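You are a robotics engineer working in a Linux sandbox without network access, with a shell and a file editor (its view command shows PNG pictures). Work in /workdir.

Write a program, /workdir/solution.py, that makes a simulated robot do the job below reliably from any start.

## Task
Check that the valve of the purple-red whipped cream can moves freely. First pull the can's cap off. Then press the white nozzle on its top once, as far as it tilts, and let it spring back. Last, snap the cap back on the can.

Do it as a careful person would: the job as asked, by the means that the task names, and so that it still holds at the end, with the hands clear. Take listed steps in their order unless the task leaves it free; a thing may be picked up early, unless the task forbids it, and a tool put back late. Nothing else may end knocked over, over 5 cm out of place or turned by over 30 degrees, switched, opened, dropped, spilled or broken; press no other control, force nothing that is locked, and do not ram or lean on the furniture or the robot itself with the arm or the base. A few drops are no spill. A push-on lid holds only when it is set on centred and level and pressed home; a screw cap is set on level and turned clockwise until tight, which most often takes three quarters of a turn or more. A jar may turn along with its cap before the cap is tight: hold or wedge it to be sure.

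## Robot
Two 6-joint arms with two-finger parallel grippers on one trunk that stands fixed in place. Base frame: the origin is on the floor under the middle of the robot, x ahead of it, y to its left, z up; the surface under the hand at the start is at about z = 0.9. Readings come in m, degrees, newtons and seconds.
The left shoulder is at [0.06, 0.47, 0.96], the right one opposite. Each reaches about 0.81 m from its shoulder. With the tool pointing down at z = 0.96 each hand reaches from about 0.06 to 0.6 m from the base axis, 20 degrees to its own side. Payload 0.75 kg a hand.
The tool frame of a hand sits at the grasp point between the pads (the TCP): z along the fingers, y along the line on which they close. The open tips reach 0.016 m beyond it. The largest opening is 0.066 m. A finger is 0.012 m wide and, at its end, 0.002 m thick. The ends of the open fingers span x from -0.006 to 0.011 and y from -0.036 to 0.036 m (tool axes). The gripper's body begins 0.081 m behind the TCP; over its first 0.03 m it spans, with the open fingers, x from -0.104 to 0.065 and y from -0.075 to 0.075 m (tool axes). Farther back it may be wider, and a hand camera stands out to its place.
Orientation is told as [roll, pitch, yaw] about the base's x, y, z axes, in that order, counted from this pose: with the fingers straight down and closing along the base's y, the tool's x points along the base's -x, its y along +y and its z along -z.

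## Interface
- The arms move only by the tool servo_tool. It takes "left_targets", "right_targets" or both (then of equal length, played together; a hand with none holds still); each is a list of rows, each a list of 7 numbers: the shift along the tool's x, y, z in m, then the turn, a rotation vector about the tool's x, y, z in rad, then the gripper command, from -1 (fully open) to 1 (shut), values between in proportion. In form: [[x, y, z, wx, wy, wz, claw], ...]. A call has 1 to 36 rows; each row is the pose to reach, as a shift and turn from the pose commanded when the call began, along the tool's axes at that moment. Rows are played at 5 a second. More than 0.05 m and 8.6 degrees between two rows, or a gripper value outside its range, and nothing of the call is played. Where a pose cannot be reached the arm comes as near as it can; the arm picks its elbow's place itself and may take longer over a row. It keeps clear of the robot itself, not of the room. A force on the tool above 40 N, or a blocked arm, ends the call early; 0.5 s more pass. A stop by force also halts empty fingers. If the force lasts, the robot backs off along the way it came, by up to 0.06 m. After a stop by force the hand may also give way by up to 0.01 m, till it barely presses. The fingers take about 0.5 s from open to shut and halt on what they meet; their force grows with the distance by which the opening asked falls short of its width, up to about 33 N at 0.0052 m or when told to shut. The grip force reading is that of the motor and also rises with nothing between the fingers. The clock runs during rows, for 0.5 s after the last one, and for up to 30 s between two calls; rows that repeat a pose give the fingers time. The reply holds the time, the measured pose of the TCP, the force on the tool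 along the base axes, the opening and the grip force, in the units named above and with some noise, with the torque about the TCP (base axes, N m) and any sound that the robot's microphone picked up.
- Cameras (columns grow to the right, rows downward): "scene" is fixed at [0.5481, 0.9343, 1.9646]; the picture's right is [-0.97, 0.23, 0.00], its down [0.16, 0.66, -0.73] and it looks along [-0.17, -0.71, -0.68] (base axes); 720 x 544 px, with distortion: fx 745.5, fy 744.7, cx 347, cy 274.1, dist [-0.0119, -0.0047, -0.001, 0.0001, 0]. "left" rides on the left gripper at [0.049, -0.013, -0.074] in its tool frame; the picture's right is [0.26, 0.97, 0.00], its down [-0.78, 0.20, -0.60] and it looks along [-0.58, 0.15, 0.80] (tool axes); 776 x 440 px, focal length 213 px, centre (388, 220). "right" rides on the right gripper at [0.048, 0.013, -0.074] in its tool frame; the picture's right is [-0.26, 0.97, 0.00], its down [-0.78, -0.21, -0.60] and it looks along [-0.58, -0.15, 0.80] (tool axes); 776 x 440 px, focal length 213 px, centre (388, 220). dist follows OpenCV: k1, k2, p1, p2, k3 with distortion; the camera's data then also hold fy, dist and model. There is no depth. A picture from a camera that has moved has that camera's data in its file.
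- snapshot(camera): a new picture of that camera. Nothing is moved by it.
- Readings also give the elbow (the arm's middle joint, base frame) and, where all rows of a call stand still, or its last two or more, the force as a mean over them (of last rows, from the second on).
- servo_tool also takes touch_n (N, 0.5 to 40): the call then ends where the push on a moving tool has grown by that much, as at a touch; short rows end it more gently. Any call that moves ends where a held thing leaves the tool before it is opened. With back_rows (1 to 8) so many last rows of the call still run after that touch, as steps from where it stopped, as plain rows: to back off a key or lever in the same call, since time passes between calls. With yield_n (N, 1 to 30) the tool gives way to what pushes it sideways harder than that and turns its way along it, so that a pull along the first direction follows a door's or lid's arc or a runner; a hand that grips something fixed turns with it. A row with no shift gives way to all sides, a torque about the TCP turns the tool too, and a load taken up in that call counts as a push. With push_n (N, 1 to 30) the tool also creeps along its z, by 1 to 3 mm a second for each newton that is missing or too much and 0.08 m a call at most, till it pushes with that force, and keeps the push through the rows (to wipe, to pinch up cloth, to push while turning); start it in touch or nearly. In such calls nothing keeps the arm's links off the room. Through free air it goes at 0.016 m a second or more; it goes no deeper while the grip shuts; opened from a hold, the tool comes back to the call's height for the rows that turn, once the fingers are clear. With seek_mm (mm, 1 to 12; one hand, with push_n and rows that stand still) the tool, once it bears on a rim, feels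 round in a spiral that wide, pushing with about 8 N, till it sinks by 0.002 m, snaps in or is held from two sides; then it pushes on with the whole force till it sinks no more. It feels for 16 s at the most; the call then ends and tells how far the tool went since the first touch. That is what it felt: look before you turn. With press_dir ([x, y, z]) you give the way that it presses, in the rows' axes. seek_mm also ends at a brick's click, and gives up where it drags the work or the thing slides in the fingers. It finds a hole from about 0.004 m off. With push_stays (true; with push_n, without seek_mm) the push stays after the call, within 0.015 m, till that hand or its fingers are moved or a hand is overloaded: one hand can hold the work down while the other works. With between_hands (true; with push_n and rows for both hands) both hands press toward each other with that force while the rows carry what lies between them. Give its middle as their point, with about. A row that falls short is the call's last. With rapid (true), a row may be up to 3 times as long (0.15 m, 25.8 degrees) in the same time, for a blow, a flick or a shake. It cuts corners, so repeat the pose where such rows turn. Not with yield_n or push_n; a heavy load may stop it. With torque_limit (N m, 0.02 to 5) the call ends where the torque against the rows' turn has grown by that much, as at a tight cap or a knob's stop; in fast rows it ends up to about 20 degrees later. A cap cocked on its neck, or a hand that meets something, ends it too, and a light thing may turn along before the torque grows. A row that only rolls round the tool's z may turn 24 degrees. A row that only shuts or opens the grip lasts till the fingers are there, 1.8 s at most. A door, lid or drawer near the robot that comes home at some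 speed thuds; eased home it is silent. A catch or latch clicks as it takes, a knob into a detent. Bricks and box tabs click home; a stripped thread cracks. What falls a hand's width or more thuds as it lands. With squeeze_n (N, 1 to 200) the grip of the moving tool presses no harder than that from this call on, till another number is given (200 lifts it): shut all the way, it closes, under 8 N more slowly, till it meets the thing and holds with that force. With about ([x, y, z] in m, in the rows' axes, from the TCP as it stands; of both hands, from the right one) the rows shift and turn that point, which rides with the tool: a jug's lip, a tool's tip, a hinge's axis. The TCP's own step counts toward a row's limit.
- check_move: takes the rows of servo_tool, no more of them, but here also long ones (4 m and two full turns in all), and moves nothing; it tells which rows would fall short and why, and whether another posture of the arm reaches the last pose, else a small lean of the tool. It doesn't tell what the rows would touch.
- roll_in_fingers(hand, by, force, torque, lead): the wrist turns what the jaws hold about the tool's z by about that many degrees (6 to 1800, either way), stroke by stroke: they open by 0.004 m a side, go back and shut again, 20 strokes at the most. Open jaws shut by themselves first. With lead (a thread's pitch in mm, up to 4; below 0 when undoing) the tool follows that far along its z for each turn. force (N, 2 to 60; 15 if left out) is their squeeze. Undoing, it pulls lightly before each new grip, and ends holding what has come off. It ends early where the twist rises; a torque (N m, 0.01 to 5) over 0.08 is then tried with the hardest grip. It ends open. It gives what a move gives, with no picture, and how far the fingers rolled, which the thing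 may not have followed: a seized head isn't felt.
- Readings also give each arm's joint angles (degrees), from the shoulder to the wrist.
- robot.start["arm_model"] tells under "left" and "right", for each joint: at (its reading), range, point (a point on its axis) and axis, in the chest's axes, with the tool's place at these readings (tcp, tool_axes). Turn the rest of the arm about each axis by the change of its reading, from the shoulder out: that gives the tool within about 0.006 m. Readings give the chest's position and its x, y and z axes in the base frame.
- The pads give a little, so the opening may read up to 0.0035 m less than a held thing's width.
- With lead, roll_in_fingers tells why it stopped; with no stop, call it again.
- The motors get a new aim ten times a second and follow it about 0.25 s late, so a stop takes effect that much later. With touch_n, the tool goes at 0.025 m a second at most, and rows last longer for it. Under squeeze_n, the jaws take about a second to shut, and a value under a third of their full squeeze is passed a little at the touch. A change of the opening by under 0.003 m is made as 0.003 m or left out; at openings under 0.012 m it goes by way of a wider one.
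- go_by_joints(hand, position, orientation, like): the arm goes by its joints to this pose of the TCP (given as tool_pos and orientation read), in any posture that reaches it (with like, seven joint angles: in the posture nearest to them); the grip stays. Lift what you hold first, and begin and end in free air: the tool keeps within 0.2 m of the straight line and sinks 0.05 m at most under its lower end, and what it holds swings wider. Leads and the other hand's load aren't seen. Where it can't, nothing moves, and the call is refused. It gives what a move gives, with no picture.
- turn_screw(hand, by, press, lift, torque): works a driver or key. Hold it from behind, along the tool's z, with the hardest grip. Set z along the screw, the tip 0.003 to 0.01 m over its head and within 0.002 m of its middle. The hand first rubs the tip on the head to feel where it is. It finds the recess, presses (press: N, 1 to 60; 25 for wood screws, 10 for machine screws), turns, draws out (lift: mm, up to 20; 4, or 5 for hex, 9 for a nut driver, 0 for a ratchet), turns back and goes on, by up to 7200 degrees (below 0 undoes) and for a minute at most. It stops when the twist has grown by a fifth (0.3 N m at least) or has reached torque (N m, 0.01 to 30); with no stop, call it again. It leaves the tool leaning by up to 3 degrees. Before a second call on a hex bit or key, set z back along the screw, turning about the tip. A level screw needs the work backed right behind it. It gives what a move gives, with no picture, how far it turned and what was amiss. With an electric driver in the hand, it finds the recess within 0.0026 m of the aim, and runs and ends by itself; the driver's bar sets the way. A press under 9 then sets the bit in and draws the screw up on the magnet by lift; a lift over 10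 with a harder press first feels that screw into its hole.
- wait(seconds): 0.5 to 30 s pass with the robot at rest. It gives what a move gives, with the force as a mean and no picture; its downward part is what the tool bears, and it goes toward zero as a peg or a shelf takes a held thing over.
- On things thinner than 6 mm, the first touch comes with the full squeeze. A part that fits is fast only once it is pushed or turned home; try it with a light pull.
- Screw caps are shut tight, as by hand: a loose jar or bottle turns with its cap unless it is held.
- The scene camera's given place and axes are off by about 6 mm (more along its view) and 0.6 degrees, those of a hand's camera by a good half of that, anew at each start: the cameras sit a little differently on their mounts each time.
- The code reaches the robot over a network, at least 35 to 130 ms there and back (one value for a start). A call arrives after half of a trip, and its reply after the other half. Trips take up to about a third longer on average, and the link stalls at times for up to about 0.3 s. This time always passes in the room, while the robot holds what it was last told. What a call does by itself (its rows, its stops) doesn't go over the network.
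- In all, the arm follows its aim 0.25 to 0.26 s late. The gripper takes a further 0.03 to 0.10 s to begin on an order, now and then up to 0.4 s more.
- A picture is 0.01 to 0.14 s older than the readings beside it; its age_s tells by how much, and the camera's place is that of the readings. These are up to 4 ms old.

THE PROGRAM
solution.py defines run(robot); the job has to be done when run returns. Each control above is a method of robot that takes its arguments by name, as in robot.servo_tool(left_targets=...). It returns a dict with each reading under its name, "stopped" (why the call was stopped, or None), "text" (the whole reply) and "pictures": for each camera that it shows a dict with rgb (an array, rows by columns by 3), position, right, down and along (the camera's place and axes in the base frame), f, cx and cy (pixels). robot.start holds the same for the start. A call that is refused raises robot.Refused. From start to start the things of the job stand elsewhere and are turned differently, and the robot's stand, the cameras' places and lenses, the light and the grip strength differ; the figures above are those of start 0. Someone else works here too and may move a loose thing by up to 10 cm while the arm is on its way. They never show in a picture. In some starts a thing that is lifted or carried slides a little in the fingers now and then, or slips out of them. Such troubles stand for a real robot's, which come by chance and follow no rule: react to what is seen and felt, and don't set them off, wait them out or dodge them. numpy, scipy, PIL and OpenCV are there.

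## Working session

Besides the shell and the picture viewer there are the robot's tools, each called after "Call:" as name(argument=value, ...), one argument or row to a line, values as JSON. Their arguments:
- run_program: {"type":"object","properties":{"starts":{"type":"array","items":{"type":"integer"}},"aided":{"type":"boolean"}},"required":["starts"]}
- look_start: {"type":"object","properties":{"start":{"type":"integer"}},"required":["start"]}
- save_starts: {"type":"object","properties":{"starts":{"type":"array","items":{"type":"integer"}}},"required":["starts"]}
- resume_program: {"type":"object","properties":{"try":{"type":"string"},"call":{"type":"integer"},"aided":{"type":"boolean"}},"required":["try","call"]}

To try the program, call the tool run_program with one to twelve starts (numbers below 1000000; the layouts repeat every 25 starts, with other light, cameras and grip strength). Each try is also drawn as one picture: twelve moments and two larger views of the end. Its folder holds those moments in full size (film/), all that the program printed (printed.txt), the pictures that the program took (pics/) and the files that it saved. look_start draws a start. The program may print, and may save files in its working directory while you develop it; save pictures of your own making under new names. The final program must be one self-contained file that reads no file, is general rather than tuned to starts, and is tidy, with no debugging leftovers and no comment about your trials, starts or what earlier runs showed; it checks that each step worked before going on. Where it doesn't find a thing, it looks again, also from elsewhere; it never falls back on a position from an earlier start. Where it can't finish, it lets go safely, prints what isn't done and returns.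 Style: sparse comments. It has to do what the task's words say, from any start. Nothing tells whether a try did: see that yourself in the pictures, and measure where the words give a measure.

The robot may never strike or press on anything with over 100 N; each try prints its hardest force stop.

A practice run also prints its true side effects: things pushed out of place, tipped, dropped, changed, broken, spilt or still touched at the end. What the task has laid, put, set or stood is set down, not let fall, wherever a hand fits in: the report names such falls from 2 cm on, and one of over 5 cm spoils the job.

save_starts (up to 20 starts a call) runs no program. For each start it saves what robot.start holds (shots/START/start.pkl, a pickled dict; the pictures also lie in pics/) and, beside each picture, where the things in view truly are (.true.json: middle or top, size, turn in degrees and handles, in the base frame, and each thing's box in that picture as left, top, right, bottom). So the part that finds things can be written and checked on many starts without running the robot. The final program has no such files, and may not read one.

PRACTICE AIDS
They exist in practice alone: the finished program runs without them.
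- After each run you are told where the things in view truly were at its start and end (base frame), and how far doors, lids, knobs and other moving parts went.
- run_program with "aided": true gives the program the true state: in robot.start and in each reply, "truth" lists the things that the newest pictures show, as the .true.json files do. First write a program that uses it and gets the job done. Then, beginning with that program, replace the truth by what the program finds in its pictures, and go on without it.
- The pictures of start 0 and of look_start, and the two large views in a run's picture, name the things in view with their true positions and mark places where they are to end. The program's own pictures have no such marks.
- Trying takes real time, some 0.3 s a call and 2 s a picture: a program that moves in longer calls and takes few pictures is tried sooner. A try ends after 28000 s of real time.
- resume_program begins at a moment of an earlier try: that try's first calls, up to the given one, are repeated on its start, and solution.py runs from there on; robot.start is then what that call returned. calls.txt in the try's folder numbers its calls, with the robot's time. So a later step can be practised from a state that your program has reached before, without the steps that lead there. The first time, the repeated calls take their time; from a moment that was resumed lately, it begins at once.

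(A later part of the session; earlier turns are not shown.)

```bash
cd /workdir && wc -l solution.py src/*.py && cat src/c_job.py
```

```text
  1098 solution.py
   319 src/a_see.py
   256 src/b_arm.py
   523 src/c_job.py
  2196 total


Stance = namedtuple("Stance", "cost azimuth dip")
Plan = namedtuple("Plan", "cost holder opener take shift hold pull press side turn")

NECK = 0.006
HOLD = -0.0375
CARRY = -0.05
# The fingers pull best hooked round the cap's rim, but to push they must be clear of the can.
PULL_GRIP = 0.01
PUSH_GRIP = 0.017
NOZZLE = 0.03
OVER_NOZZLE = 0.055
NOZZLE_RADIUS = 0.0065
# The finger's back faces this many degrees to the side of where the hand points.
FINGER_BACK = 80
UPRIGHT = np.cos(np.radians(3.5))


def stances(arm, seat, poses, dips, wrist, spread):
    """For each way to face the can, the arm's best stance through these poses."""
    found = {}
    radial = bearing(seat - arm.points[0])
    for offset, dip in product(range(-spread, spread + 1, 8), dips):
        cost = (1.4 * offset / spread) ** 2 + ((dip - dips[0]) / 25) ** 2
        for back, height in poses:
            pose = seat + height * UP - back * heading(radial + offset), pointing(radial + offset, dip)
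            joints = arm.solve(*pose, arm.posture(*pose, wrist))
            if joints is None:
                break
            _, _, elbow, forearm, bend, _ = np.degrees(joints)
            if not (33 < elbow < 158 and abs(forearm) < 75 and bend * wrist > 14):
                break
            cost += (max(70 - elbow, 0) / 20) ** 2 + (max(28 - bend * wrist, 0) / 10) ** 2
        else:
            stance = Stance(cost, radial + offset, dip)
            found[offset] = min(found.get(offset, stance), stance)
    return found.values()


def plans(holder, opener, seat, turn, shifts):
    """Stances in which a finger's back presses the nozzle the way it tilts; with shifts, the can is moved first."""
    def crowding(a, b):
        return (max(98 - abs(a.azimuth - b.azimuth), 0) / 8) ** 2

    takes = stances(holder, seat, [(0.1, NECK), (0, NECK), (0, HOLD)], (0, -10), -1, 32)
    for shift in shifts or [np.zeros(3)]:
        pulls = stances(opener, seat + shift, [(0, PULL_GRIP), (0, 0.065)], (34, 42, 26), 1, 24)
        presses = stances(opener, seat + shift, [(0, NOZZLE), (0, 0.065)], (38, 48, 28), 1, 40)
        for take in takes if pulls else ():
            holds = [take]
            if shifts:
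                holds = stances(holder, seat + shift, [(0, CARRY)], [take.dip], -1, 32)
            for hold in holds:
                pull = min(pulls, key=lambda pull: pull.cost + crowding(hold, pull))
                twist = hold.azimuth - take.azimuth
                cost = (take.cost + hold.cost) / 2 + pull.cost + crowding(hold, pull) + (twist / 30) ** 2
                for press, side in product(presses, (1, -1)):
                    askew = wrap(turn + twist - press.azimuth - side * FINGER_BACK)
                    total = cost + press.cost + crowding(hold, press) + (askew / 16) ** 2 + 15 * np.linalg.norm(shift)
                    yield Plan(total, holder, opener, take, shifts and shift, hold, pull, press, side, turn + twist)


def make_plan(arms, seat, turn, nearest):
    """The easiest plan. The can is moved only if that helps much, and to no smaller x than nearest."""
    def best(shifts):
        found = (plan for pair in permutations(arms) for plan in plans(*pair, seat, turn, shifts))
        return min(found, key=lambda plan: plan.cost, default=None)

    plan = best(None)
    if plan is None or plan.cost > 5:
        inward = max(nearest, min(seat[0], 0.46)) - seat[0]
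        sideways = [y for y in np.arange(-0.16, 0.17, 0.04) if abs(seat[1] + y) < max(0.1, abs(seat[1]) + 0.01)]
        moving = best([np.array([min(inward, 0), y, 0]) for y in sideways])
        if moving and (plan is None or moving.cost + 3.5 < plan.cost):
            plan = moving
    if plan is None:
        raise Trouble("the can is out of reach")
    return plan


class Job:
    STEPS = ("pull the cap off", "press the nozzle", "snap the cap back on")

    def __init__(self, robot):
        self.robot, self.reading = robot, robot.start
        self.failures = (Trouble, robot.Refused)
        self.arms = [Arm(self, name) for name in ("left", "right")]
        self.plan = self.holder = self.opener = None
        self.anchor = self.origin = self.nearest = self.cap = self.trouble = None
        self.opened, self.pressed, self.capped = False, False, True

    def call(self, name, **arguments):
        self.reading = getattr(self.robot, name)(**arguments)
        if self.reading["stopped"]:
            for arm in self.arms:
                arm.aim = arm.resting(arm.joints())
        for sound in self.sounds():
            self.capped = {"pop": False, "snap": True}.get(sound, self.capped)

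    def sounds(self):
        return re.findall(r"[a-z]+", " ".join(re.findall(r"^heard(.*)", self.reading["text"], re.MULTILINE)))

    def picture(self, camera):
        return self.robot.snapshot(camera=camera)["pictures"][camera]

    def play(self, aims):
        """Send each arm's motors through its joint aims; False if the robot stopped them early."""
        self.call("servo_tool", **{f"{arm.name}_targets": arm.rows(path) for arm, path in aims.items()})
        if not self.reading["stopped"]:
            for arm, path in aims.items():
                arm.aim = path[-1]
        if self.cap and self.opener.empty():
            self.cap = None
            raise Trouble("the cap has slipped out of the fingers")
        return not self.reading["stopped"]

    def ease(self, aims):
        count = max(len(arm.ramp(aim)) for arm, aim in aims.items())
        return self.play({arm: [*np.linspace(arm.aim, aim, count + 1)[1:], aim, aim] for arm, aim in aims.items()})

    def strain(self, joints, force, brace, driving=True):
        """The opener pushes with a force from these joint angles, while the holder braces the can with another."""
        return self.ease({self.opener: self.opener.leaning(joints, force, driving),
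                          self.holder: self.holder.leaning(self.anchor, brace, driving=False)})

    def spot_can(self):
        """Roughly where the can stands: by the scene camera, or else by the hands' cameras turned this way and that."""
        middle = Place(np.array([0.5, 0, COUNTER + SEAT]), UP)
        rough, score = search(View(self.picture("scene")), CAPPED_CAN.probes, middle, (0.35, 0.45, 0))
        for angle, arm in product((50, 25, 75), self.arms):
            if score > 0.45:
                break
            azimuth = -angle * np.sign(arm.points[0, 1])
            arm.travel(arm.points[0] + 0.33 * heading(azimuth) + 0.22 * UP, pointing(azimuth, 52), 1)
            rough, score = search(arm.view(), CAPPED_CAN.probes, middle, (0.35, 0.45, 0.025), (-4, 0, 4))
        if score <= 0.45:
            raise Trouble("the can is nowhere to be seen")
        return rough

    def survey(self):
        """Look at the can from close by with both hands; gives its seat and its turn."""
        rough = self.spot_can()
        self.nearest = min(self.nearest or np.inf, rough.seat[0] - 0.03)
        for arm in self.arms:
            arm.can, arm.azimuth, arm.dip, arm.looks = rough, bearing(rough.seat - arm.points[0]), 46, []
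            arm.travel(*arm.beside(0.16, 0.06), 1)
        sightings = []
        for arm in self.arms:
            picture = self.picture(arm.name)
            shots = self.robot.start["pictures"][arm.name], self.robot.start
            arm.mount = mount_error([(View(p), *arm.read_pose(r), 0.066) for p, r in (shots, (picture, self.reading))])
            place = locate(arm.view(picture), CAPPED_CAN, rough, (0.13, 0.13, 0.05), (-9, -4.5, 0, 4.5, 9))
            if place is None:
                raise Trouble("the can isn't where it was")
            arm.can = place
            arm.calibrate()
            sightings.append((arm.view(picture), arm.can))
        seat = np.mean([place.seat for _, place in sightings], 0)
        scene = View(self.picture("scene"))
        place = locate(scene, CAPPED_CAN, Place(seat, UP), (0.06, 0.06, 0.012), lean=0.003)
        return seat, label_turn(sightings + [(scene, place)] * (place is not None))

    def take_can(self):
        plan = self.plan = make_plan(self.arms, *self.survey(), self.nearest)
        holder, opener = self.holder, self.opener = plan.holder, plan.opener
        _, holder.azimuth, holder.dip = plan.take
        _, opener.azimuth, opener.dip = plan.pull
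        moving = plan.shift is not None
        position, rotation = opener.beside(0.1, PULL_GRIP + 0.016)
        opener.travel(position + (plan.shift if moving else 0), rotation, 1)
        holder.travel(*holder.beside(0.1, NECK), -1)
        for arm in (opener, holder):
            arm.track(CAPPED_CAN, 0.037)
            arm.calibrate()
        holder.close_in(0.045, NECK, free=True)
        if min(arm.drift for arm in self.arms) > 0.015:
            raise Trouble("the can has been moved")
        holder.move(*holder.beside(0, CARRY if moving else HOLD), pace=0.006, trims=1)
        self.grip_can()
        if moving:
            position, rotation = self.origin = holder.pose()
            twist = Rotation.from_euler("z", plan.hold.azimuth - plan.take.azimuth, degrees=True).as_matrix()
            self.carry(position + plan.shift, twist @ rotation)
            self.regrip(position[2] + HOLD - CARRY)
        self.hold_down()

    def grip_can(self):
        self.holder.grip(1)
        self.check_can()

    def regrip(self, height, over=None):
        """Let the can stand free, and take it again with the hand at this height."""
        holder = self.holder
        holder.grip(-1)
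        position, rotation = over or holder.pose()
        holder.move(np.r_[position[:2], height], rotation, pace=0.005, trims=2)
        self.grip_can()

    def hold_down(self):
        self.anchor = self.holder.joints()
        self.ease({self.holder: self.holder.leaning(self.anchor, -16 * UP, driving=False)})

    def check_can(self):
        if self.holder.read("opening") < 0.057:
            raise Trouble("the can isn't between the fingers")

    def check_lifted(self):
        place = locate(self.opener.view(), CAPPED_CAN, self.opener.can, 0.03)
        if place is not None and place.seat[2] < self.opener.can.seat[2] + 0.007:
            raise Stopped("the can has slipped in the fingers")

    def carry(self, goal, turned):
        """Carry the can just clear of the counter till the holder has this pose, gripping anew if it slips."""
        holder = self.holder
        start = holder.pose()
        try:
            for _ in range(4):
                position, rotation = holder.pose()
                try:
                    holder.move(position + 0.02 * UP, rotation, pace=0.006, trims=1)
                    self.check_lifted()
                    holder.move(goal + 0.014 * UP, turned, pace=0.008, trims=1)
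                    return holder.set_down(goal - 0.004 * UP, turned)
                except Stopped:
                    self.regrip(goal[2])
            raise Trouble("the can keeps slipping")
        finally:
            position, rotation = holder.pose()
            holder.azimuth += wrap(bearing(rotation[:, 2]) - bearing(start[1][:, 2]))
            for arm in self.arms:
                arm.can = Place(arm.can.seat + (position - start[0]) * [1, 1, 0], arm.can.axis)

    def put_back(self):
        self.regrip(self.origin[0][2])
        self.carry(*self.origin)

    def let_go(self):
        """Take both hands away, with the cap on the can and the can back where it was taken from."""
        if self.cap and not self.capped:
            self.attempt(self.set_cap_on, 2, done=lambda: not self.cap)
        if self.cap and not self.capped:
            self.attempt(self.set_cap_aside, 2)
        if self.opener:
            self.attempt(self.opener.back_off, 2)
            if self.origin:
                self.attempt(self.put_back, 2)
            self.attempt(self.holder.back_off, 2)
        self.holder = self.opener = self.anchor = self.origin = self.cap = None

    def find_cap(self):
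        """A cap that has slipped out can be taken again if it has come down on the can."""
        opener = self.opener
        opener.back_off()
        for back, height in ((0.11, 0.05), (0.07, 0.025)):
            opener.move(*opener.beside(back, height))
            place = locate(opener.view(), LONE_CAP, opener.can, 0.015)
            if place is not None and np.linalg.norm(place.seat - opener.can.seat) < 0.012:
                return
        raise Lost("the cap has fallen down")

    def take_cap(self, back, height):
        opener = self.opener
        if opener.empty():
            self.find_cap()
            back = 0.04
        opener.track(CAPPED_CAN, 0.025)
        opener.close_in(back, height, free=False)
        if not 0.029 < opener.grip(1) < 0.039:
            opener.grip(-1)
            raise Trouble("the cap isn't between the fingers")
        opener.glance(CAPPED_CAN, 0.007)
        self.cap = into(opener.pose(), opener.can)

    def leave_cap(self):
        self.opener.grip(-1, weight=6)
        self.opener.relax()
        self.cap = None

    def tug(self, forces):
        """Pull ever harder, till the cap comes off or the fingers slide up it."""
        opener = self.opener
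        joints, start = opener.joints(), opener.pose()[0]
        for force in forces:
            stopped = not self.strain(joints, force * opener.can.axis, -max(force + 2, 16) * UP)
            if stopped or not self.capped or (opener.pose()[0] - start)[2] > 0.008:
                break
        self.call("wait", seconds=0.5)
        if self.capped:
            self.check_cap(with_can=True)
            self.capped = self.cap_miss()[2] < 0.004

    def pull_cap(self):
        for back, lower in ((0.04, 0), (0, 0.002), (0, 0.004)):
            self.take_cap(back, PULL_GRIP - lower)
            self.tug((8, 12, 16, 20, 24, 28))
            if not self.capped:
                return
            self.leave_cap()
        raise Trouble("the cap doesn't come off")

    def check_cap(self, with_can=False):
        """See how the cap sits in the fingers now, and where the can is under it."""
        opener = self.opener
        picture = self.picture(opener.name)
        place = locate(opener.view(picture), LONE_CAP, out_of(opener.pose(), self.cap), 0.019, lean=0.1)
        if place is not None:
            self.cap = into(opener.pose(), place)
        if with_can:
            opener.glance(OPEN_CAN, 0.015, picture)

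    def cap_pose(self, height):
        """The pose that holds the cap level, that high over its seat."""
        can, rotation = self.opener.can, self.opener.beside(0, 0)[1]
        rotation = swing(rotation @ self.cap.axis, can.axis) @ rotation
        return can.seat + height * can.axis - rotation @ self.cap.seat, rotation

    def cap_miss(self):
        return out_of(self.opener.pose(), self.cap).seat - self.opener.can.seat

    def raise_cap(self):
        """Go straight up till the cap and the fingers can pass over the nozzle."""
        opener = self.opener
        for _ in range(3):
            position, rotation = opener.pose()
            short = OVER_NOZZLE - min(self.cap_miss()[2], (position - opener.can.seat)[2] - 0.012)
            if short < 0.006:
                return
            opener.move(position + short * UP, rotation)
            self.check_cap()

    def finger_back(self):
        return FINGERTIP + [0, self.plan.side * (self.opener.read("opening") / 2 + 0.0076), -0.015]

    def nozzle_pose(self, gap, height=NOZZLE):
        """The pose with the finger's back that far from the nozzle."""
        can, plan = self.opener.can, self.plan
        level = swing(UP, can.axis)
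        rotation = level @ pointing(plan.press.azimuth, plan.press.dip, -plan.side * 18)
        way = level @ heading(plan.press.azimuth + plan.side * FINGER_BACK)
        return can.seat + height * can.axis - (NOZZLE_RADIUS + gap) * way - rotation @ self.finger_back(), rotation

    def past_touch(self):
        """How far the finger's back is from where it first touches the nozzle."""
        (position, rotation), (touch, turned) = self.opener.pose(), self.nozzle_pose(0)
        return position - touch + (rotation - turned) @ self.finger_back()

    def tilt_nozzle(self):
        """Push ever harder, with the holder pushing back, till the nozzle is at its stop or the can gives way."""
        opener, holder = self.opener, self.holder
        way, anchor, before = heading(self.plan.turn), holder.forward(self.anchor)[0], opener.joints()
        off, axis = self.past_touch(), opener.can.axis
        line, steer, steady = (off - way * (off @ way)) * [1, 1, 0], np.zeros(3), np.zeros(3)
        depths, clicked = [-1, -1], 10
        for force in range(2, 35, 2):
            # The big joints' friction counts toward the force limit, so the last of the push is left to the others.
            driving = Arm.NIMBLE if force > 10 else True
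            if force <= 12:
                base = opener.joints()
            stray = line + way * (off @ way) - off
            steer = np.clip(steer + 600 * stray, -2 - 0.25 * force, 2 + 0.25 * force)
            steady += 1500 * (anchor - holder.pose()[0]) + 0.8 * holder.overload()
            push = force * (way - 0.2 * UP) + steer
            brace = (steady - 0.8 * push) * [1, 1, 0]
            brace = brace * min(1, 21 / np.linalg.norm(brace)) - np.clip(8 + 0.8 * force, 16, 24) * UP
            stopped = not self.strain(opener.nudged(base, opener.pose()[0] + stray, driving), push, brace, driving)
            if "click" in self.sounds() and not self.pressed:
                self.pressed, clicked = True, force
            opener.glance(OPEN_CAN, 0.007)
            off = self.past_touch()
            depths.append(off @ way)
            stalled = (self.pressed or depths[-1] > 0.006) and depths[-1] - depths[-3] < 0.0003
            giving = depths[-1] > 0.013 or (opener.can.axis - axis) @ way > 0.024
            enough = force > 2 * clicked or np.linalg.norm(opener.read("wrist_force")) > 35
            if stopped or giving or (stalled and enough):
                break
        # A click can go unheard, but a finger that came to rest this deep has tilted the nozzle.
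        self.pressed = self.pressed or 0.006 < max(depths) < 0.013
        self.strain(before, -way, -16 * UP, Arm.NIMBLE)

    def press_nozzle(self):
        opener = self.opener
        self.check_can()
        if not self.cap:
            self.pull_cap()
        self.stand_can_up()
        self.raise_cap()
        opener.move(*self.nozzle_pose(0.016, OVER_NOZZLE + 0.012))
        opener.move(*self.nozzle_pose(0.016, NOZZLE + 0.003))
        for gap, span in ((0.007, 0.025), (0.002, 0.015)):
            opener.glance(OPEN_CAN, span)
            opener.move(*self.nozzle_pose(gap), trims=1)
        self.tilt_nozzle()
        opener.move(*self.nozzle_pose(0.012))
        opener.glance(OPEN_CAN, 0.015)
        if not self.pressed:
            raise Trouble("the nozzle doesn't give")

    def find_can(self):
        """Look at the open can from farther off, where it shows even if it leans far over."""
        opener = self.opener
        self.raise_cap()
        upright = opener.can = Place(opener.can.seat, UP)
        for back in (0.08, 0.12):
            opener.move(*opener.beside(back, OVER_NOZZLE))
            place = locate(opener.view(), OPEN_CAN, upright, (0.06, 0.06, 0.025), range(-36, 37, 6), lean=0.1)
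            opener.can, opener.seen = place or upright, place is not None
            if opener.seen:
                return
        raise Trouble("the can isn't where it was")

    def stand_can_up(self):
        """A can that has swung round between the holder's fingertips is led back over its foot and taken anew."""
        opener, holder = self.opener, self.holder
        if opener.seen and opener.can.axis[2] > UPRIGHT:
            return
        for _ in range(3):
            self.find_can()
            if opener.can.axis[2] > UPRIGHT:
                return
            anchor, rotation, _ = holder.forward(self.anchor)
            self.origin = self.origin or (anchor + (CARRY - HOLD) * UP, rotation)
            foot = holder.pose()[0] - (SEAT + HOLD) * opener.can.axis
            over = np.r_[foot[:2], anchor[2]], rotation
            self.ease({holder: holder.leaning(holder.reach(*over, self.anchor), -20 * UP, driving=False)})
            self.regrip(anchor[2], over)
            self.hold_down()
            holder.can = Place(holder.can.seat + over[0] - anchor, UP)
            opener.can = Place(opener.can.seat + SEAT * (UP - opener.can.axis), UP)
        raise Trouble("the can doesn't stand upright")

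    def lower_cap(self, heights=()):
        """Bring the cap down by these heights, looking after each, till it is centred just over its seat."""
        opener = self.opener
        for height in (*heights, 0.002, 0.002, 0.002, 0.002):
            miss = self.cap_miss()
            if np.linalg.norm(miss[:2]) < 0.0012 and 0 < miss[2] < 0.0035:
                return
            opener.move(*self.cap_pose(height), pace=0.008, trims=2 if height < 0.01 else 0)
            self.check_cap(with_can=True)
            if height < 0.01 and not opener.seen:
                raise Trouble("the can isn't under the cap")

    def set_cap_on(self):
        self.stand_can_up()
        self.raise_cap()
        self.opener.move(*self.cap_pose(OVER_NOZZLE), trims=1)
        self.check_cap()
        self.lower_cap((0.02, 0.004))
        self.leave_cap()

    def set_cap_aside(self):
        """Put the cap down on the counter beside the can."""
        opener = self.opener
        self.raise_cap()
        opener.move(*opener.beside(0.11, OVER_NOZZLE))
        spot = opener.can.seat + [-0.02, 0.15 * np.sign(opener.points[0, 1]), OVER_NOZZLE]
        opener.move(spot, pointing(opener.azimuth, 65))
        opener.move(np.r_[spot[:2], COUNTER + 0.02], pointing(opener.azimuth, 65), pace=0.008)
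        self.leave_cap()

    def push_home(self):
        opener = self.opener
        for force in (3, 8, 13, 18, 23, 27, 31):
            stopped = not self.strain(opener.joints(), -force * opener.can.axis, -10 * UP)
            if self.capped:
                return
            if stopped or np.linalg.norm(self.cap_miss()[:2]) > 0.003:
                break
        # A snap can go unheard, so try the cap with a light pull.
        self.capped = True
        self.tug((4, 7))

    def snap_cap(self):
        self.check_can()
        if self.cap:
            self.set_cap_on()
        if not self.capped:
            self.take_cap(0, PUSH_GRIP)
            self.check_cap(with_can=True)
            self.lower_cap()
            self.push_home()
            if self.capped:
                self.leave_cap()
        if not self.capped:
            raise Trouble("the cap doesn't snap on")

    def uncap(self):
        self.take_can()
        self.pull_cap()

    def attempt(self, step, tries, done=None, between=None):
        for _ in range(tries):
            try:
                return step()
            except self.failures as trouble:
                self.trouble = trouble
            if done and done():
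                return
            if between:
                between()

    def work(self):
        self.attempt(self.uncap, 6, done=lambda: not self.capped, between=self.let_go)
        self.opened = not self.capped
        if self.opened:
            self.attempt(self.press_nozzle, 3, done=lambda: self.pressed)
            self.attempt(self.snap_cap, 6, done=lambda: self.capped)

    def undone(self):
        states = self.opened, self.pressed, self.opened and self.capped
        return [step for step, done in zip(self.STEPS, states) if not done]


def run(robot):
    job = Job(robot)
    try:
        job.work()
    except Exception as trouble:
        job.trouble = trouble
    job.let_go()
    if job.undone():
        print(f"Not done: {', '.join(job.undone())} ({job.trouble}).")
```

```bash
cd /workdir && cat src/b_arm.py && cat mk.sh
```

```text
def into(pose, place):
    return Place((place.seat - pose[0]) @ pose[1], place.axis @ pose[1])


def out_of(pose, place):
    return Place(pose[0] + pose[1] @ place.seat, pose[1] @ place.axis)


class Arm:
    """One arm: its kinematics, its friction, and what its camera has seen of the can."""

    JOINTS = [0, 1, 3, 4, 5, 6]
    SLACK = np.radians([0.3, 1.8, 0.65, 0.4, 0.4, 0.4])
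    STILL = np.radians([0.04, 0.06, 0.06, 0.2, 0.15, 0.2])
    ZERO_SPREAD = np.radians([1.5, 0.7, 1.2, 3.5, 3.5, 3.5])
    STIFFNESS = np.array([160, 220, 360, 150, 170, 150])
    # The waist and the wrist, whose friction is small.
    NIMBLE = np.array([1, 0, 0, 1, 1, 1])

    def __init__(self, job, name):
        self.job, self.name = job, name
        start = job.robot.start
        model, chest = start["arm_model"][name], np.array(start["chest axes"])
        self.home, self.limits = np.radians(model["at"])[self.JOINTS], np.radians(model["range"])[self.JOINTS].T
        self.points = np.array(model["point"])[self.JOINTS] @ chest + start["chest position"]
        self.hinges = unit(np.array(model["axis"])[self.JOINTS] @ chest)
        self.tcp = np.array(model["tcp"]) @ chest + start["chest position"]
        self.tool = Rotation.from_matrix((np.array(model["tool_axes"]) @ chest).T).as_matrix()
        self.zero, self.mount, self.looks, self.drift = np.zeros(6), np.zeros(3), [], 0.0
        self.lag, self.way, self.slack = np.zeros(6), np.ones(6), self.SLACK
        self.aim, self.claw = self.joints(), -1.0
        self.can = self.seen = self.azimuth = self.dip = None

    def read(self, what, reading=None):
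        return np.array((reading or self.job.reading)[f"{self.name}_{what}"])

    def read_pose(self, reading=None):
        turn = Rotation.from_euler("xyz", self.read("orientation", reading), degrees=True)
        return self.read("tool_pos", reading), turn.as_matrix() @ HAND_DOWN

    def joints(self):
        coarse = np.radians(self.read("joint angles"))[self.JOINTS]
        fine = self.solve(*self.read_pose(), coarse - self.zero)
        return coarse if fine is None else fine + self.zero

    def pose(self):
        return self.forward(self.joints())[:2]

    def forward(self, joints):
        """The hand's true position, rotation and Jacobian at these joint readings."""
        turn, shift, points, hinges = np.eye(3), np.zeros(3), [], []
        steps = Rotation.from_rotvec(self.hinges * (joints + self.zero - self.home)[:, None]).as_matrix()
        for hinge, point, step in zip(self.hinges, self.points, steps):
            points.append(turn @ point + shift)
            hinges.append(turn @ hinge)
            shift, turn = shift + turn @ (point - step @ point), turn @ step
        position = turn @ self.tcp + shift
        return position, turn @ self.tool, np.hstack([np.cross(hinges, position - np.array(points)), hinges]).T

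    def solve(self, position, rotation, joints):
        for _ in range(30):
            at, turned, jacobian = self.forward(joints)
            error = np.r_[position - at, Rotation.from_matrix(rotation @ turned.T).as_rotvec()]
            if np.abs(error).max() < 2e-5:
                return joints
            step = np.linalg.solve(jacobian.T @ jacobian + 1e-5 * np.eye(6), jacobian.T @ error)
            joints = np.clip(joints + step * min(1, 0.4 / np.abs(step).max()), *self.limits)
        return None

    def reach(self, position, rotation, joints):
        joints = self.solve(position, rotation, joints)
        if joints is None:
            raise Trouble(f"the {self.name} hand can't reach that far")
        return joints

    def posture(self, position, rotation, wrist):
        """A first guess at the joints for a pose, with the elbow up and the wrist bent down (1) or up (-1)."""
        waist = bearing(position - 0.2 * rotation[:, 2] - self.points[0]) * self.hinges[0, 2]
        return np.radians([waist, 0, 110, 0, 35 * wrist, 0])

    def go(self, aim):
        before, (position, rotation, _) = self.joints(), self.forward(aim - self.zero)
        self.job.call("go_by_joints", hand=self.name, position=position.tolist(),
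                      orientation=Rotation.from_matrix(rotation @ HAND_DOWN).as_euler("xyz", degrees=True).tolist(),
                      like=np.insert(np.degrees(aim), 2, 0).tolist())
        if self.job.reading["stopped"]:
            raise Stopped(f"the {self.name} hand met something")
        reached = self.joints()
        self.aim, self.lag, self.way = aim, aim - reached, np.where(reached < before, -1, 1)

    def travel(self, position, rotation, wrist):
        aim = self.reach(position, rotation, self.posture(position, rotation, wrist))
        try:
            self.go(aim)
        except self.job.robot.Refused:
            self.go(0.75 * aim + 0.25 * self.joints())
            self.go(aim)

    def rows(self, aims):
        origin, axes, _ = self.forward(self.aim - self.zero)
        rows = []
        for aim in aims:
            position, rotation, _ = self.forward(aim - self.zero)
            turn = Rotation.from_matrix(axes.T @ rotation).as_rotvec()
            rows.append([*((position - origin) @ axes).tolist(), *turn.tolist(), self.claw])
        return rows

    def play(self, aims):
        return self.job.play({self: aims})

    def ramp(self, aim, pace=0.015):
        stretch = np.abs(self.forward(aim)[2] @ (aim - self.aim))
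        count = int(np.ceil(max(np.linalg.norm(stretch[:3]) / pace, np.linalg.norm(stretch[3:]) / 0.1, 1)))
        return list(np.linspace(self.aim, aim, count + 1)[1:])

    def grip(self, claw, weight=0):
        self.relax(weight)
        self.claw = claw
        self.play([self.aim] * 4)
        return self.read("opening")

    def empty(self):
        return self.read("opening") < 0.02

    def follow(self, path):
        """Lead the joints along a path through free air, taking up the slack of each one that turns round."""
        way, aims, led = self.way, [], np.zeros(6, bool)
        for last, joints in zip(path, path[1:]):
            going = np.abs(joints - last) * len(path) > 2 * self.STILL
            way, led = np.where(going, np.sign(joints - last), way), led | going
            lag = self.lag + (way - self.way) * self.slack / 2
            aims = aims or self.ramp(np.where(led, last + lag, self.aim), 0.025)
            aims.append(np.where(led, joints + lag, self.aim))
        if not self.play(aims + aims[-1:]):
            raise Stopped(f"the {self.name} hand was stopped")
        reached = self.joints()
        stuck = np.abs(reached - path[0]) < 0.2 * np.abs(path[-1] - path[0])
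        lag = np.where(led, self.aim - reached + stuck * way * 0.05 * self.SLACK, self.lag)
        slack = np.clip((self.slack + np.abs(lag - self.lag)) / 2, 0.3 * self.SLACK, 2 * self.SLACK)
        self.lag, self.way, self.slack = lag, way, np.where(way == self.way, self.slack, slack)

    def move(self, position, rotation, pace=0.012, trims=0):
        origin, axes = self.pose()
        turn = Rotation.from_matrix(axes.T @ rotation).as_rotvec()
        count = max(np.linalg.norm(position - origin) / pace, np.linalg.norm(turn) / 0.08)
        path = [self.joints()]
        if np.linalg.norm(position - origin) > 0.005 or np.linalg.norm(turn) > 0.015:
            for part in np.linspace(0, 1, min(int(count), 27) + 2)[1:]:
                step = Rotation.from_rotvec(turn * part).as_matrix()
                path.append(self.reach(origin + (position - origin) * part, axes @ step, path[-1]))
            self.follow(path)
        for _ in range(trims):
            miss, joints = position - self.pose()[0], self.joints()
            step = np.r_[0.8 * np.linalg.solve(self.forward(joints)[2][:3, :3], miss), 0, 0, 0]
            if np.linalg.norm(miss) > 0.0008 and (np.abs(step) > self.STILL).any():
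                self.follow([joints, joints + step])

    def set_down(self, position, rotation):
        """Lower a load onto the counter; falling short there tells nothing about friction."""
        slack, middle = self.slack, self.resting(0)
        self.move(position, rotation, pace=0.004)
        self.slack, self.lag = slack, middle + self.way * slack / 2

    def nudged(self, joints, goal, driving):
        """These joint angles, with the driving ones changed to bring the hand near a goal close by."""
        position, _, jacobian = self.forward(joints)
        jacobian = jacobian * driving * np.repeat([1, 0.04], 3)[:, None]
        return joints + np.linalg.solve(jacobian.T @ jacobian + 5e-4 * np.eye(6), (goal - position) @ jacobian[:3])

    def resting(self, joints):
        """The aim at which the motors neither push nor pull at these joint angles."""
        return joints + self.lag - self.way * self.slack / 2

    def leaning(self, joints, force, driving=True):
        """The aim so far past these joint angles that the hand, held there, pushes with about this force."""
        bend = force @ self.forward(joints)[2][:3] / self.STIFFNESS
        return self.resting(joints) + bend + driving * np.clip(bend, -self.slack / 2, self.slack / 2)

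    def overload(self):
        """The force along the arm beyond what is safe; the straighter the arm, the more its reading jumps."""
        along = heading(bearing(self.pose()[0] - self.points[0]))
        load, safe = self.read("wrist_force") @ along, 0.2 * np.degrees(self.joints()[2])
        return (load - np.clip(load, -safe, safe)) * along

    def relax(self, weight=0):
        self.job.ease({self: self.leaning(self.joints(), -weight * UP, driving=False)})

    def view(self, picture=None):
        view = View(picture or self.job.picture(self.name))
        camera = Place(view.eye + self.mount @ view.axes, view.axes)
        (read_position, read_rotation), (position, rotation) = self.read_pose(), self.pose()
        view.eye = position + (camera.seat - read_position) @ read_rotation @ rotation.T
        view.axes = view.axes @ read_rotation @ rotation.T
        return view

    def calibrate(self):
        """Fit the joints' zero errors so that all looks show the free can upright, on the counter and in one place."""
        def places(zero):
            found = [out_of(self.forward(joints + zero - self.zero), seen) for joints, seen in self.looks]
            return np.array(found).transpose(1, 0, 2)

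        def misfit(zero):
            seats, axes = places(zero)
            jumps = 4 * np.arctan(np.diff(seats, axis=0) / 0.008)
            return np.r_[zero / self.ZERO_SPREAD, axes[:, :2].ravel() / 0.02, jumps.ravel(),
                         (seats[:, 2] - COUNTER - SEAT) / 0.008]

        seen = into(self.pose(), self.can)
        self.looks.append((self.joints(), seen))
        self.zero = least_squares(misfit, self.zero, x_scale=self.ZERO_SPREAD).x
        self.can = out_of(self.pose(), seen)
        self.drift = np.linalg.norm(places(self.zero)[0] - self.can.seat, axis=1).max()

    def beside(self, back, height):
        """The pose with the pads that far short of the can's axis and that high over the cap's seat."""
        level = swing(UP, self.can.axis)
        rotation = level @ pointing(self.azimuth, self.dip)
        return self.can.seat + level @ (height * UP - back * heading(self.azimuth)) - rotation @ PAD, rotation

    def glance(self, shape, span, picture=None):
        place = locate(self.view(picture), shape, self.can, span)
        self.can, self.seen = place or self.can, place is not None

    def track(self, shape, span=0.015):
        self.glance(shape, span)
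        if not self.seen:
            raise Trouble("the can isn't where it was")

    def close_in(self, back, height, free):
        """Come up to the can's axis in steps, looking after each."""
        for back in (back, 0, 0, 0, 0):
            self.move(*self.beside(back, height), trims=0 if back else 2)
            self.track(CAPPED_CAN)
            if free:
                self.calibrate()
            miss = np.abs((self.beside(0, height)[0] - self.pose()[0]) @ self.pose()[1])
            if (miss < [0.002, 0.0012, 0.003]).all():
                return
        if (miss > [0.005, 0.003, 0.006]).any():
            raise Trouble("the hand doesn't settle at the can")

    def back_off(self):
        """Let go, bring the hand up to where the can is slim, and draw it back."""
        if self.claw > 0 and not self.empty():
            self.grip(-1)
        position, rotation = self.pose()
        position[2] = max(position[2], self.can.seat[2] + NECK)
        for _ in range(3):
            if self.pose()[0][2] < position[2] - 0.006:
                self.move(position, rotation, pace=0.008)
        ahead = (self.can.seat - position) @ heading(self.azimuth)
        self.move(position - max(0.13 - ahead, 0) * heading(self.azimuth), rotation)
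        if self.claw > 0:
            self.grip(-1)
#!/bin/bash
cd /workdir; cat src/a_see.py src/b_arm.py src/c_job.py > solution.py
[ -n "$1" ] && cat dev/harness.py dev/$1.py >> solution.py
python3 -c "import ast;ast.parse(open('solution.py').read())"
```

```bash
cd /workdir && cat src/a_see.py
```

```text
"""Pull the cap off the whipped cream can, tilt its nozzle once, and snap the cap back on."""
import re
from collections import namedtuple
from itertools import permutations, product

import cv2
import numpy as np
from scipy.ndimage import map_coordinates
from scipy.optimize import least_squares
from scipy.spatial.transform import Rotation

UP = np.array([0.0, 0.0, 1.0])
HAND_DOWN = np.diag([-1.0, 1.0, -1.0])
COUNTER = 0.9
SEAT = 0.1645
FINGERTIP = np.array([0.0035, 0, 0.016])
PAD = np.array([0.002, 0, 0.007])

# Profiles as (radius, height), with heights counted from where the cap's rim sits.
BODY = np.array([(32.5, -160), (32.5, -34.5), (31.6, -26.5), (30.1, -19.5), (27.1, -12.5), (24.4, -8)]) / 1000
CAP = np.array([(17.2, 0), (15.1, 36), (14.1, 40.2), (12.8, 42), (6, 42.5), (0.5, 42.7)]) / 1000
# The pale labels, in degrees round the can from the side that the nozzle is pressed toward.
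LABELS = ((105, 169), (211, 331))

Place = namedtuple("Place", "seat axis")
Shape = namedtuple("Shape", "probes edges")


class Trouble(Exception):
    pass


class Stopped(Trouble):
    pass


class Lost(Exception):
    pass


def unit(v):
    return v / np.linalg.norm(v, axis=-1, keepdims=True)


def wrap(degrees):
    return (degrees + 180) % 360 - 180


def heading(degrees):
    angle = np.radians(degrees)
    return np.stack([np.cos(angle), np.sin(angle), 0 * angle], -1)


def bearing(v):
    return np.degrees(np.arctan2(v[1], v[0]))


def swing(a, b):
    """The shortest rotation that takes direction a to direction b."""
    normal = np.cross(a, b)
    sine = np.linalg.norm(normal)
    return Rotation.from_rotvec(normal * np.arctan2(sine, a @ b) / max(sine, 1e-9)).as_matrix()


def pointing(azimuth, dip, roll=0.0):
    upright = Rotation.from_euler("yz", [dip - 90, azimuth], degrees=True).as_matrix()
    return upright @ HAND_DOWN @ Rotation.from_euler("z", roll, degrees=True).as_matrix()


class View:
    def __init__(self, picture):
        u, _, v = np.linalg.svd(np.array([picture[key] for key in ("right", "down", "along")], float))
        self.axes, self.eye = u @ v, np.array(picture["position"])
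        self.focal = np.array([picture["f"], picture.get("fy", picture["f"])])
        self.centre = np.array([picture["cx"], picture["cy"]])
        self.dist = np.array(picture.get("dist", np.zeros(5)), float)
        self.rgb = np.asarray(picture["rgb"]).astype(np.float32)
        self.size = np.array(self.rgb.shape[1::-1])
        r, g, b = cv2.split(cv2.GaussianBlur(self.rgb, (0, 0), 0.8))
        hue = (b - g) / (np.abs(r - g) + 6)
        strength = np.clip(((r - g) / (r + g + 12) - 0.04) / 0.18, 0, 1)
        self.red = strength * np.clip(hue / 0.16 + 1, 0, 1) * (hue < 0.9)

    def project(self, points):
        local = (points - self.eye) @ self.axes.T
        xy = local[..., :2] / np.maximum(local[..., 2:], 1e-3)
        if self.dist.any():
            k1, k2, p1, p2, k3 = self.dist
            xy = np.clip(xy, -1.5, 1.5)
            rr = (xy * xy).sum(-1, keepdims=True)
            xy = xy * (1 + rr * (k1 + rr * (k2 + rr * k3)) + 2 * xy @ [[p2], [p1]]) + rr * [p2, p1]
        return xy * self.focal + self.centre

    def inside(self, pixels):
        return ((pixels > 4) & (pixels < self.size - 4)).all(-1)

    def across(self, points, tangents, normals):
        """Pixels of points on an edge, and the outward direction across the edge there."""
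        pixels = self.project(points)
        out = unit(self.project(points + 1e-4 * unit(tangents)) - pixels + 1e-9)[:, ::-1] * [1, -1]
        facing = ((self.project(points + 1e-4 * normals) - pixels) * out).sum(1)
        return pixels, out * np.where(facing < 0, -1, 1)[:, None]


def sample(image, pixels):
    if image.ndim == 3:
        return np.stack([sample(image[..., i], pixels) for i in range(3)], -1)
    return map_coordinates(image, [pixels[..., 1] - 0.5, pixels[..., 0] - 0.5], order=1, mode="nearest")


def lattice(span, step):
    span, step = np.broadcast_to(span, 3), np.broadcast_to(step, 3)
    ticks = [np.arange(-(s // d), s // d + 1) * d for s, d in zip(span, step)]
    return np.stack(np.meshgrid(*ticks), -1).reshape(-1, 3)


def finger_edges(opening):
    """Points, tangents and outward normals of the fingers' outline, in tool axes."""
    edges = []
    for side in (1, -1):
        for start, along, normal, length, count in (
            ((-0.005, 0, 0), (-0.38, 0.11 * side, -1), (-1, 0, 0), 0.04, 12),
            ((0.005, 0.0003 * side, 0), (0.19, 0.44 * side, -1), (0, side, 0), 0.034, 12),
            ((-0.006, 0, 0), (1, 0, 0), (0, 0, 1), 0.009, 4),
        ):
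            tip = FINGERTIP + [0, side * opening / 2, 0] + start
            edges += [(tip + d * np.array(along), along, normal) for d in np.linspace(0.003, length, count)]
    return np.array(edges, float).transpose(1, 0, 2)


def mount_error(shots):
    """How far a hand camera sits from its given place, in its own axes, by the outline of the fingers."""
    best = np.zeros(3)
    for span, step, blur in ((0.0121, 0.001, 1.8), (0.00101, 0.00025, 0.7)):
        shifts = best + lattice(np.array([1, 1, 2]) * span, np.array([1, 1, 2]) * step)
        score = -0.05 * ((shifts / [0.01, 0.01, 0.02]) ** 2).sum(1)
        for view, position, rotation, opening in shots:
            points, tangents, normals = finger_edges(opening) @ rotation.T
            out = view.across(points + position, tangents, normals)[1] * blur
            grey = cv2.GaussianBlur(np.sqrt(view.rgb.mean(2)), (0, 0), blur / 2)
            pixels = view.project(points + position - (shifts @ view.axes)[:, None])
            rise = sample(grey, pixels + out) - sample(grey, pixels - out)
            score += np.sqrt(np.maximum(rise, -0.4 * rise)).mean(1)
        best = shifts[np.argmax(score)]
    return best


def stations(profile, count):
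    """Radius, height and outward normal at points spread along a profile."""
    at = (np.arange(count) + 0.5) / count * (len(profile) - 1)
    i = at.astype(int)
    along = profile[i + 1] - profile[i]
    return np.c_[profile[i] + along * (at - i)[:, None], unit(along)[:, ::-1] * [1, -1]]


def facing(eye, place):
    """The eye's distance from the axis and height along it, and the directions toward it and to the side."""
    height = (eye - place.seat) @ place.axis
    toward = eye - place.seat - np.multiply.outer(height, place.axis)
    return np.linalg.norm(toward, axis=-1), height, unit(toward), np.cross(place.axis, unit(toward))


def flanks(eye, place, profile, count):
    distance, height, toward, side = facing(eye, place)
    r, z, nr, nz = np.tile(stations(profile, count), (2, 1)).T
    angle = np.arccos(np.clip((nr * r + nz * (z - height)) / (nr * distance), -1, 1)) * np.repeat([1, -1], count)
    out = np.outer(np.cos(angle), toward) + np.outer(np.sin(angle), side)
    points = place.seat + out * r[:, None] + np.outer(z, place.axis)
    normals = out * nr[:, None] + np.outer(nz, place.axis)
    return points, np.cross(normals, points - eye), normals


def hoop(eye, place, ring, sign, count):
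    toward, side = facing(eye, place)[2:]
    angle = np.radians(np.linspace(-60, 60, count))
    out = np.outer(np.cos(angle), toward) + np.outer(np.sin(angle), side)
    points = place.seat + out * ring[0] + place.axis * ring[1]
    return points, np.cross(place.axis, out), np.tile(sign * place.axis, (count, 1))


def crown(eye, place, profile, count):
    toward, side = facing(eye, place)[2:]
    sight = unit(place.seat + place.axis * profile[-1, 1] - eye)
    angle = np.radians(np.linspace(-60, 60, count))
    normals = np.outer(np.cos(angle), np.cross(side, sight)) + np.outer(np.sin(angle), side)
    r, z = stations(profile, 24)[:, :2].T
    for _ in range(2):
        out = unit(normals - np.outer(normals @ place.axis, place.axis) - 1e-6 * toward)
        rays = place.seat + out[:, None] * r[:, None] + np.outer(z, place.axis) - eye
        rays = rays[np.arange(count), np.argmax((rays * normals[:, None]).sum(2) / (rays @ sight), 1)]
        normals = unit(normals - unit(rays) * (normals * unit(rays)).sum(1)[:, None])
    return eye + rays, np.cross(normals, rays), normals


def body_edges(eye, place):
    return [flanks(eye, place, BODY[:2], 30), flanks(eye, place, BODY[1:], 20), hoop(eye, place, BODY[-1], 1, 30)]


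def cap_edges(eye, place):
    return [flanks(eye, place, CAP[:2], 20), crown(eye, place, CAP[1:], 14), hoop(eye, place, CAP[0], -1, 20)]


def can_edges(eye, place):
    return body_edges(eye, place) + cap_edges(eye, place)


def edge_offsets(view, pixels, out, reach):
    """How far outward of each pixel the red ends, and how clear that edge is."""
    steps = np.arange(-reach - 3, reach + 3.1, 0.5)
    line = pixels[:, None] + out[:, None] * steps[:, None]
    colour = sum(sample(view.rgb, line + a * (out[:, ::-1] * [1, -1])[:, None]) for a in (-1, 0, 1)) / 3
    red = sample(view.red, line)
    jump = np.linalg.norm(colour[:, 7:-5] + colour[:, 8:-4] - colour[:, 5:-7] - colour[:, 4:-8], axis=2) / 2
    drop = np.maximum(red[:, :-12], red[:, 3:-9]) - np.maximum(red[:, 12:], red[:, 10:-2])
    steps = steps[6:-6]
    score = np.sqrt(jump) * np.clip(drop + (0.5 if reach < 5 else 0.2), 0, 1) * (1 - 0.4 * (steps / reach) ** 2)
    rows = np.arange(len(pixels))[:, None]
    peak = np.clip(np.argmax(score, 1), 1, len(steps) - 2)
    for _ in range(3):
        peak = np.clip(peak + np.argmax(jump[rows, peak[:, None] + [-1, 0, 1]], 1) - 1, 1, len(steps) - 2)
    a, b, c = jump[rows, peak[:, None] + [-1, 0, 1]].T
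    offsets = steps[peak] + 0.25 * np.clip((c - a) / np.maximum(2 * b - a - c, 1e-3), -1, 1)
    found = (score.max(1) > 1) & (b > 8) & (b >= a) & (b >= c) & view.inside(pixels + out * offsets[:, None])
    return offsets, found * np.sqrt(np.minimum(b / 50, 1))


def fit(view, edges, guess, lean):
    """The place whose outline best matches the picture, and the share of that outline that is matched."""
    place = guess
    prior = np.diag(1 / np.array([0.02, 0.02, 0.02, lean, lean]) ** 2)
    for reach in (10, 6, 4, 3, 3):
        points, tangents, normals = (np.vstack(part) for part in zip(*edges(view.eye, place)))
        pixels, out = view.across(points, tangents, normals)
        offsets, found = edge_offsets(view, pixels, out, reach)
        hinges = np.array(facing(view.eye, place)[2:])
        moves = [*np.eye(3), *(np.cross(hinge, points - place.seat) for hinge in hinges)]
        slopes = np.stack([((view.project(points + 1e-5 * m) - pixels) * out).sum(1) / 1e-5 for m in moves], 1)
        back = np.r_[guess.seat - place.seat, hinges @ np.cross(place.axis, guess.axis)]
        change = np.zeros(5)
        for width in np.geomspace(reach, max(reach / 5, 0.5), 6):
            weighted = slopes.T * found / (1 + ((offsets - slopes @ change) / width) ** 2) ** 2
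            change = np.linalg.solve(weighted @ slopes + prior, weighted @ offsets + prior @ back)
        place = Place(place.seat + change[:3], unit(place.axis + np.cross(change[3:] @ hinges, place.axis)))
    matched = found / (1 + (offsets - slopes @ change) ** 4)
    return place, matched.sum() / max(view.inside(pixels).sum(), len(pixels) / 3)


def patch(profile, count, weight, angles=(-55, -25, 0, 25, 55), margin=0.0):
    """Probes (toward the eye, sideways, up, weight) at these angles round a profile."""
    r, z = stations(profile, count)[:, :2].T + [[margin], [0]]
    share = np.full(count, weight / count / len(angles))
    return np.vstack([np.c_[r * x, r * y, z, share] for x, y, _ in heading(np.array(angles))])


def border(profile, count, weight):
    return np.vstack([patch(profile, count, weight * share, (-77, 77), margin)
                      for margin, share in ((-0.0025, 1), (0.0025, -0.5), (0.007, -0.5))])


SHOULDER = np.vstack([(BODY[0, 0], -0.058), BODY[2:-1]])
BODY_PROBES = np.vstack([patch(SHOULDER, 6, 0.4), border(SHOULDER, 6, 0.35), border(BODY[:2], 8, 0.25),
                         patch(np.array([BODY[-1], CAP[0]]), 1, -0.2)])
CAP_PROBES = np.vstack([patch(CAP[:2], 5, 0.5), border(CAP[:3], 6, 0.5), patch(CAP[-3:] + [0, 0.006], 2, -0.2)])
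CAPPED_CAN = Shape(np.vstack([BODY_PROBES * [1, 1, 1, 0.65], CAP_PROBES * [1, 1, 1, 0.35]]), can_edges)
OPEN_CAN = Shape(BODY_PROBES, body_edges)
LONE_CAP = Shape(CAP_PROBES, cap_edges)


def search(view, probes, guess, span, leans=(0,)):
    """The place within span of the guess where the picture's red best fills the probes, and its score."""
    red = np.pad(cv2.GaussianBlur(view.red, (0, 0), 1.0), 1)
    core = probes[probes[:, 3] > 0, 2][:5]
    found = []

    def redness(points):
        pixels = np.clip(view.project(points) + 1, 0, view.size + 1).astype(int)
        return red[pixels[..., 1], pixels[..., 0]]

    for lean in leans:
        seat, reach = guess.seat, np.array(span)
        axis = unit(guess.axis + np.radians(lean) * facing(view.eye, guess)[3])
        for step in (0.006, 0.003, 0.0015):
            seats = seat + lattice(reach, step)
            likely = sum(redness(seats + axis * z) for z in core) + 0.05 * np.cos(np.arange(len(seats)))
            seats = seats[np.argsort(-likely)[:6000]]
            toward, side = facing(view.eye, Place(seats, axis))[2:]
            frames = np.stack([toward, side, np.broadcast_to(axis, side.shape)], 1)
            score = redness(seats[:, None] + probes[:, :3] @ frames) @ probes[:, 3]
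            score -= 0.02 * (((seats - guess.seat) / np.maximum(span, 0.02)) ** 2).sum(1)
            seat, reach = seats[np.argmax(score)], np.minimum(reach, 2.01 * step)
        found.append((Place(seat, axis), score.max()))
    return max(found, key=lambda pair: pair[1])


def locate(view, shape, guess, span, leans=(0,), lean=0.015):
    """Where a shape stands near the guess, or None."""
    rough, score = search(view, shape.probes, guess, span, leans)
    # Glossy flanks look pale, so the red alone makes the can seem farther away than it is.
    starts = [Place(rough.seat + (view.eye - rough.seat) * nearer, rough.axis) for nearer in (0, 0.05, 0.1)]
    place, match = max((fit(view, shape.edges, start, lean) for start in [*starts, guess]), key=lambda pair: pair[1])
    return place if match > (0.35 if score > 0.4 else 0.52) else None


def label_turn(sightings):
    """The bearing of the side that the nozzle is to be pressed toward, read from the labels."""
    angles = np.arange(0, 360, 3.0)
    pale = np.zeros(len(angles))
    for view, place in sightings:
        out = heading(angles) @ swing(UP, place.axis).T
        points = place.seat + out * BODY[0, 0] + np.linspace(-0.118, -0.064, 10)[:, None, None] * place.axis
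        pixels = view.project(points)
        seen = view.inside(pixels) * np.clip(out @ facing(view.eye, place)[2] - 0.35, 0, 0.3)
        red = sample(view.red, pixels)
        pale += (seen * ((1 - red) * np.clip(sample(view.rgb[..., 1], pixels) / 40 - 1, 0, 1) - red)).sum(0)
    label = sum((angles > low) & (angles < high) for low, high in LABELS) * 2 - 1
    score = np.array([pale @ np.roll(label, i) for i in range(len(angles))])
    weights = np.exp(score - score.max())
    best = angles[np.argmax(score)]
    return bearing((weights * (np.abs(wrap(angles - best)) < 30)) @ heading(angles))
```

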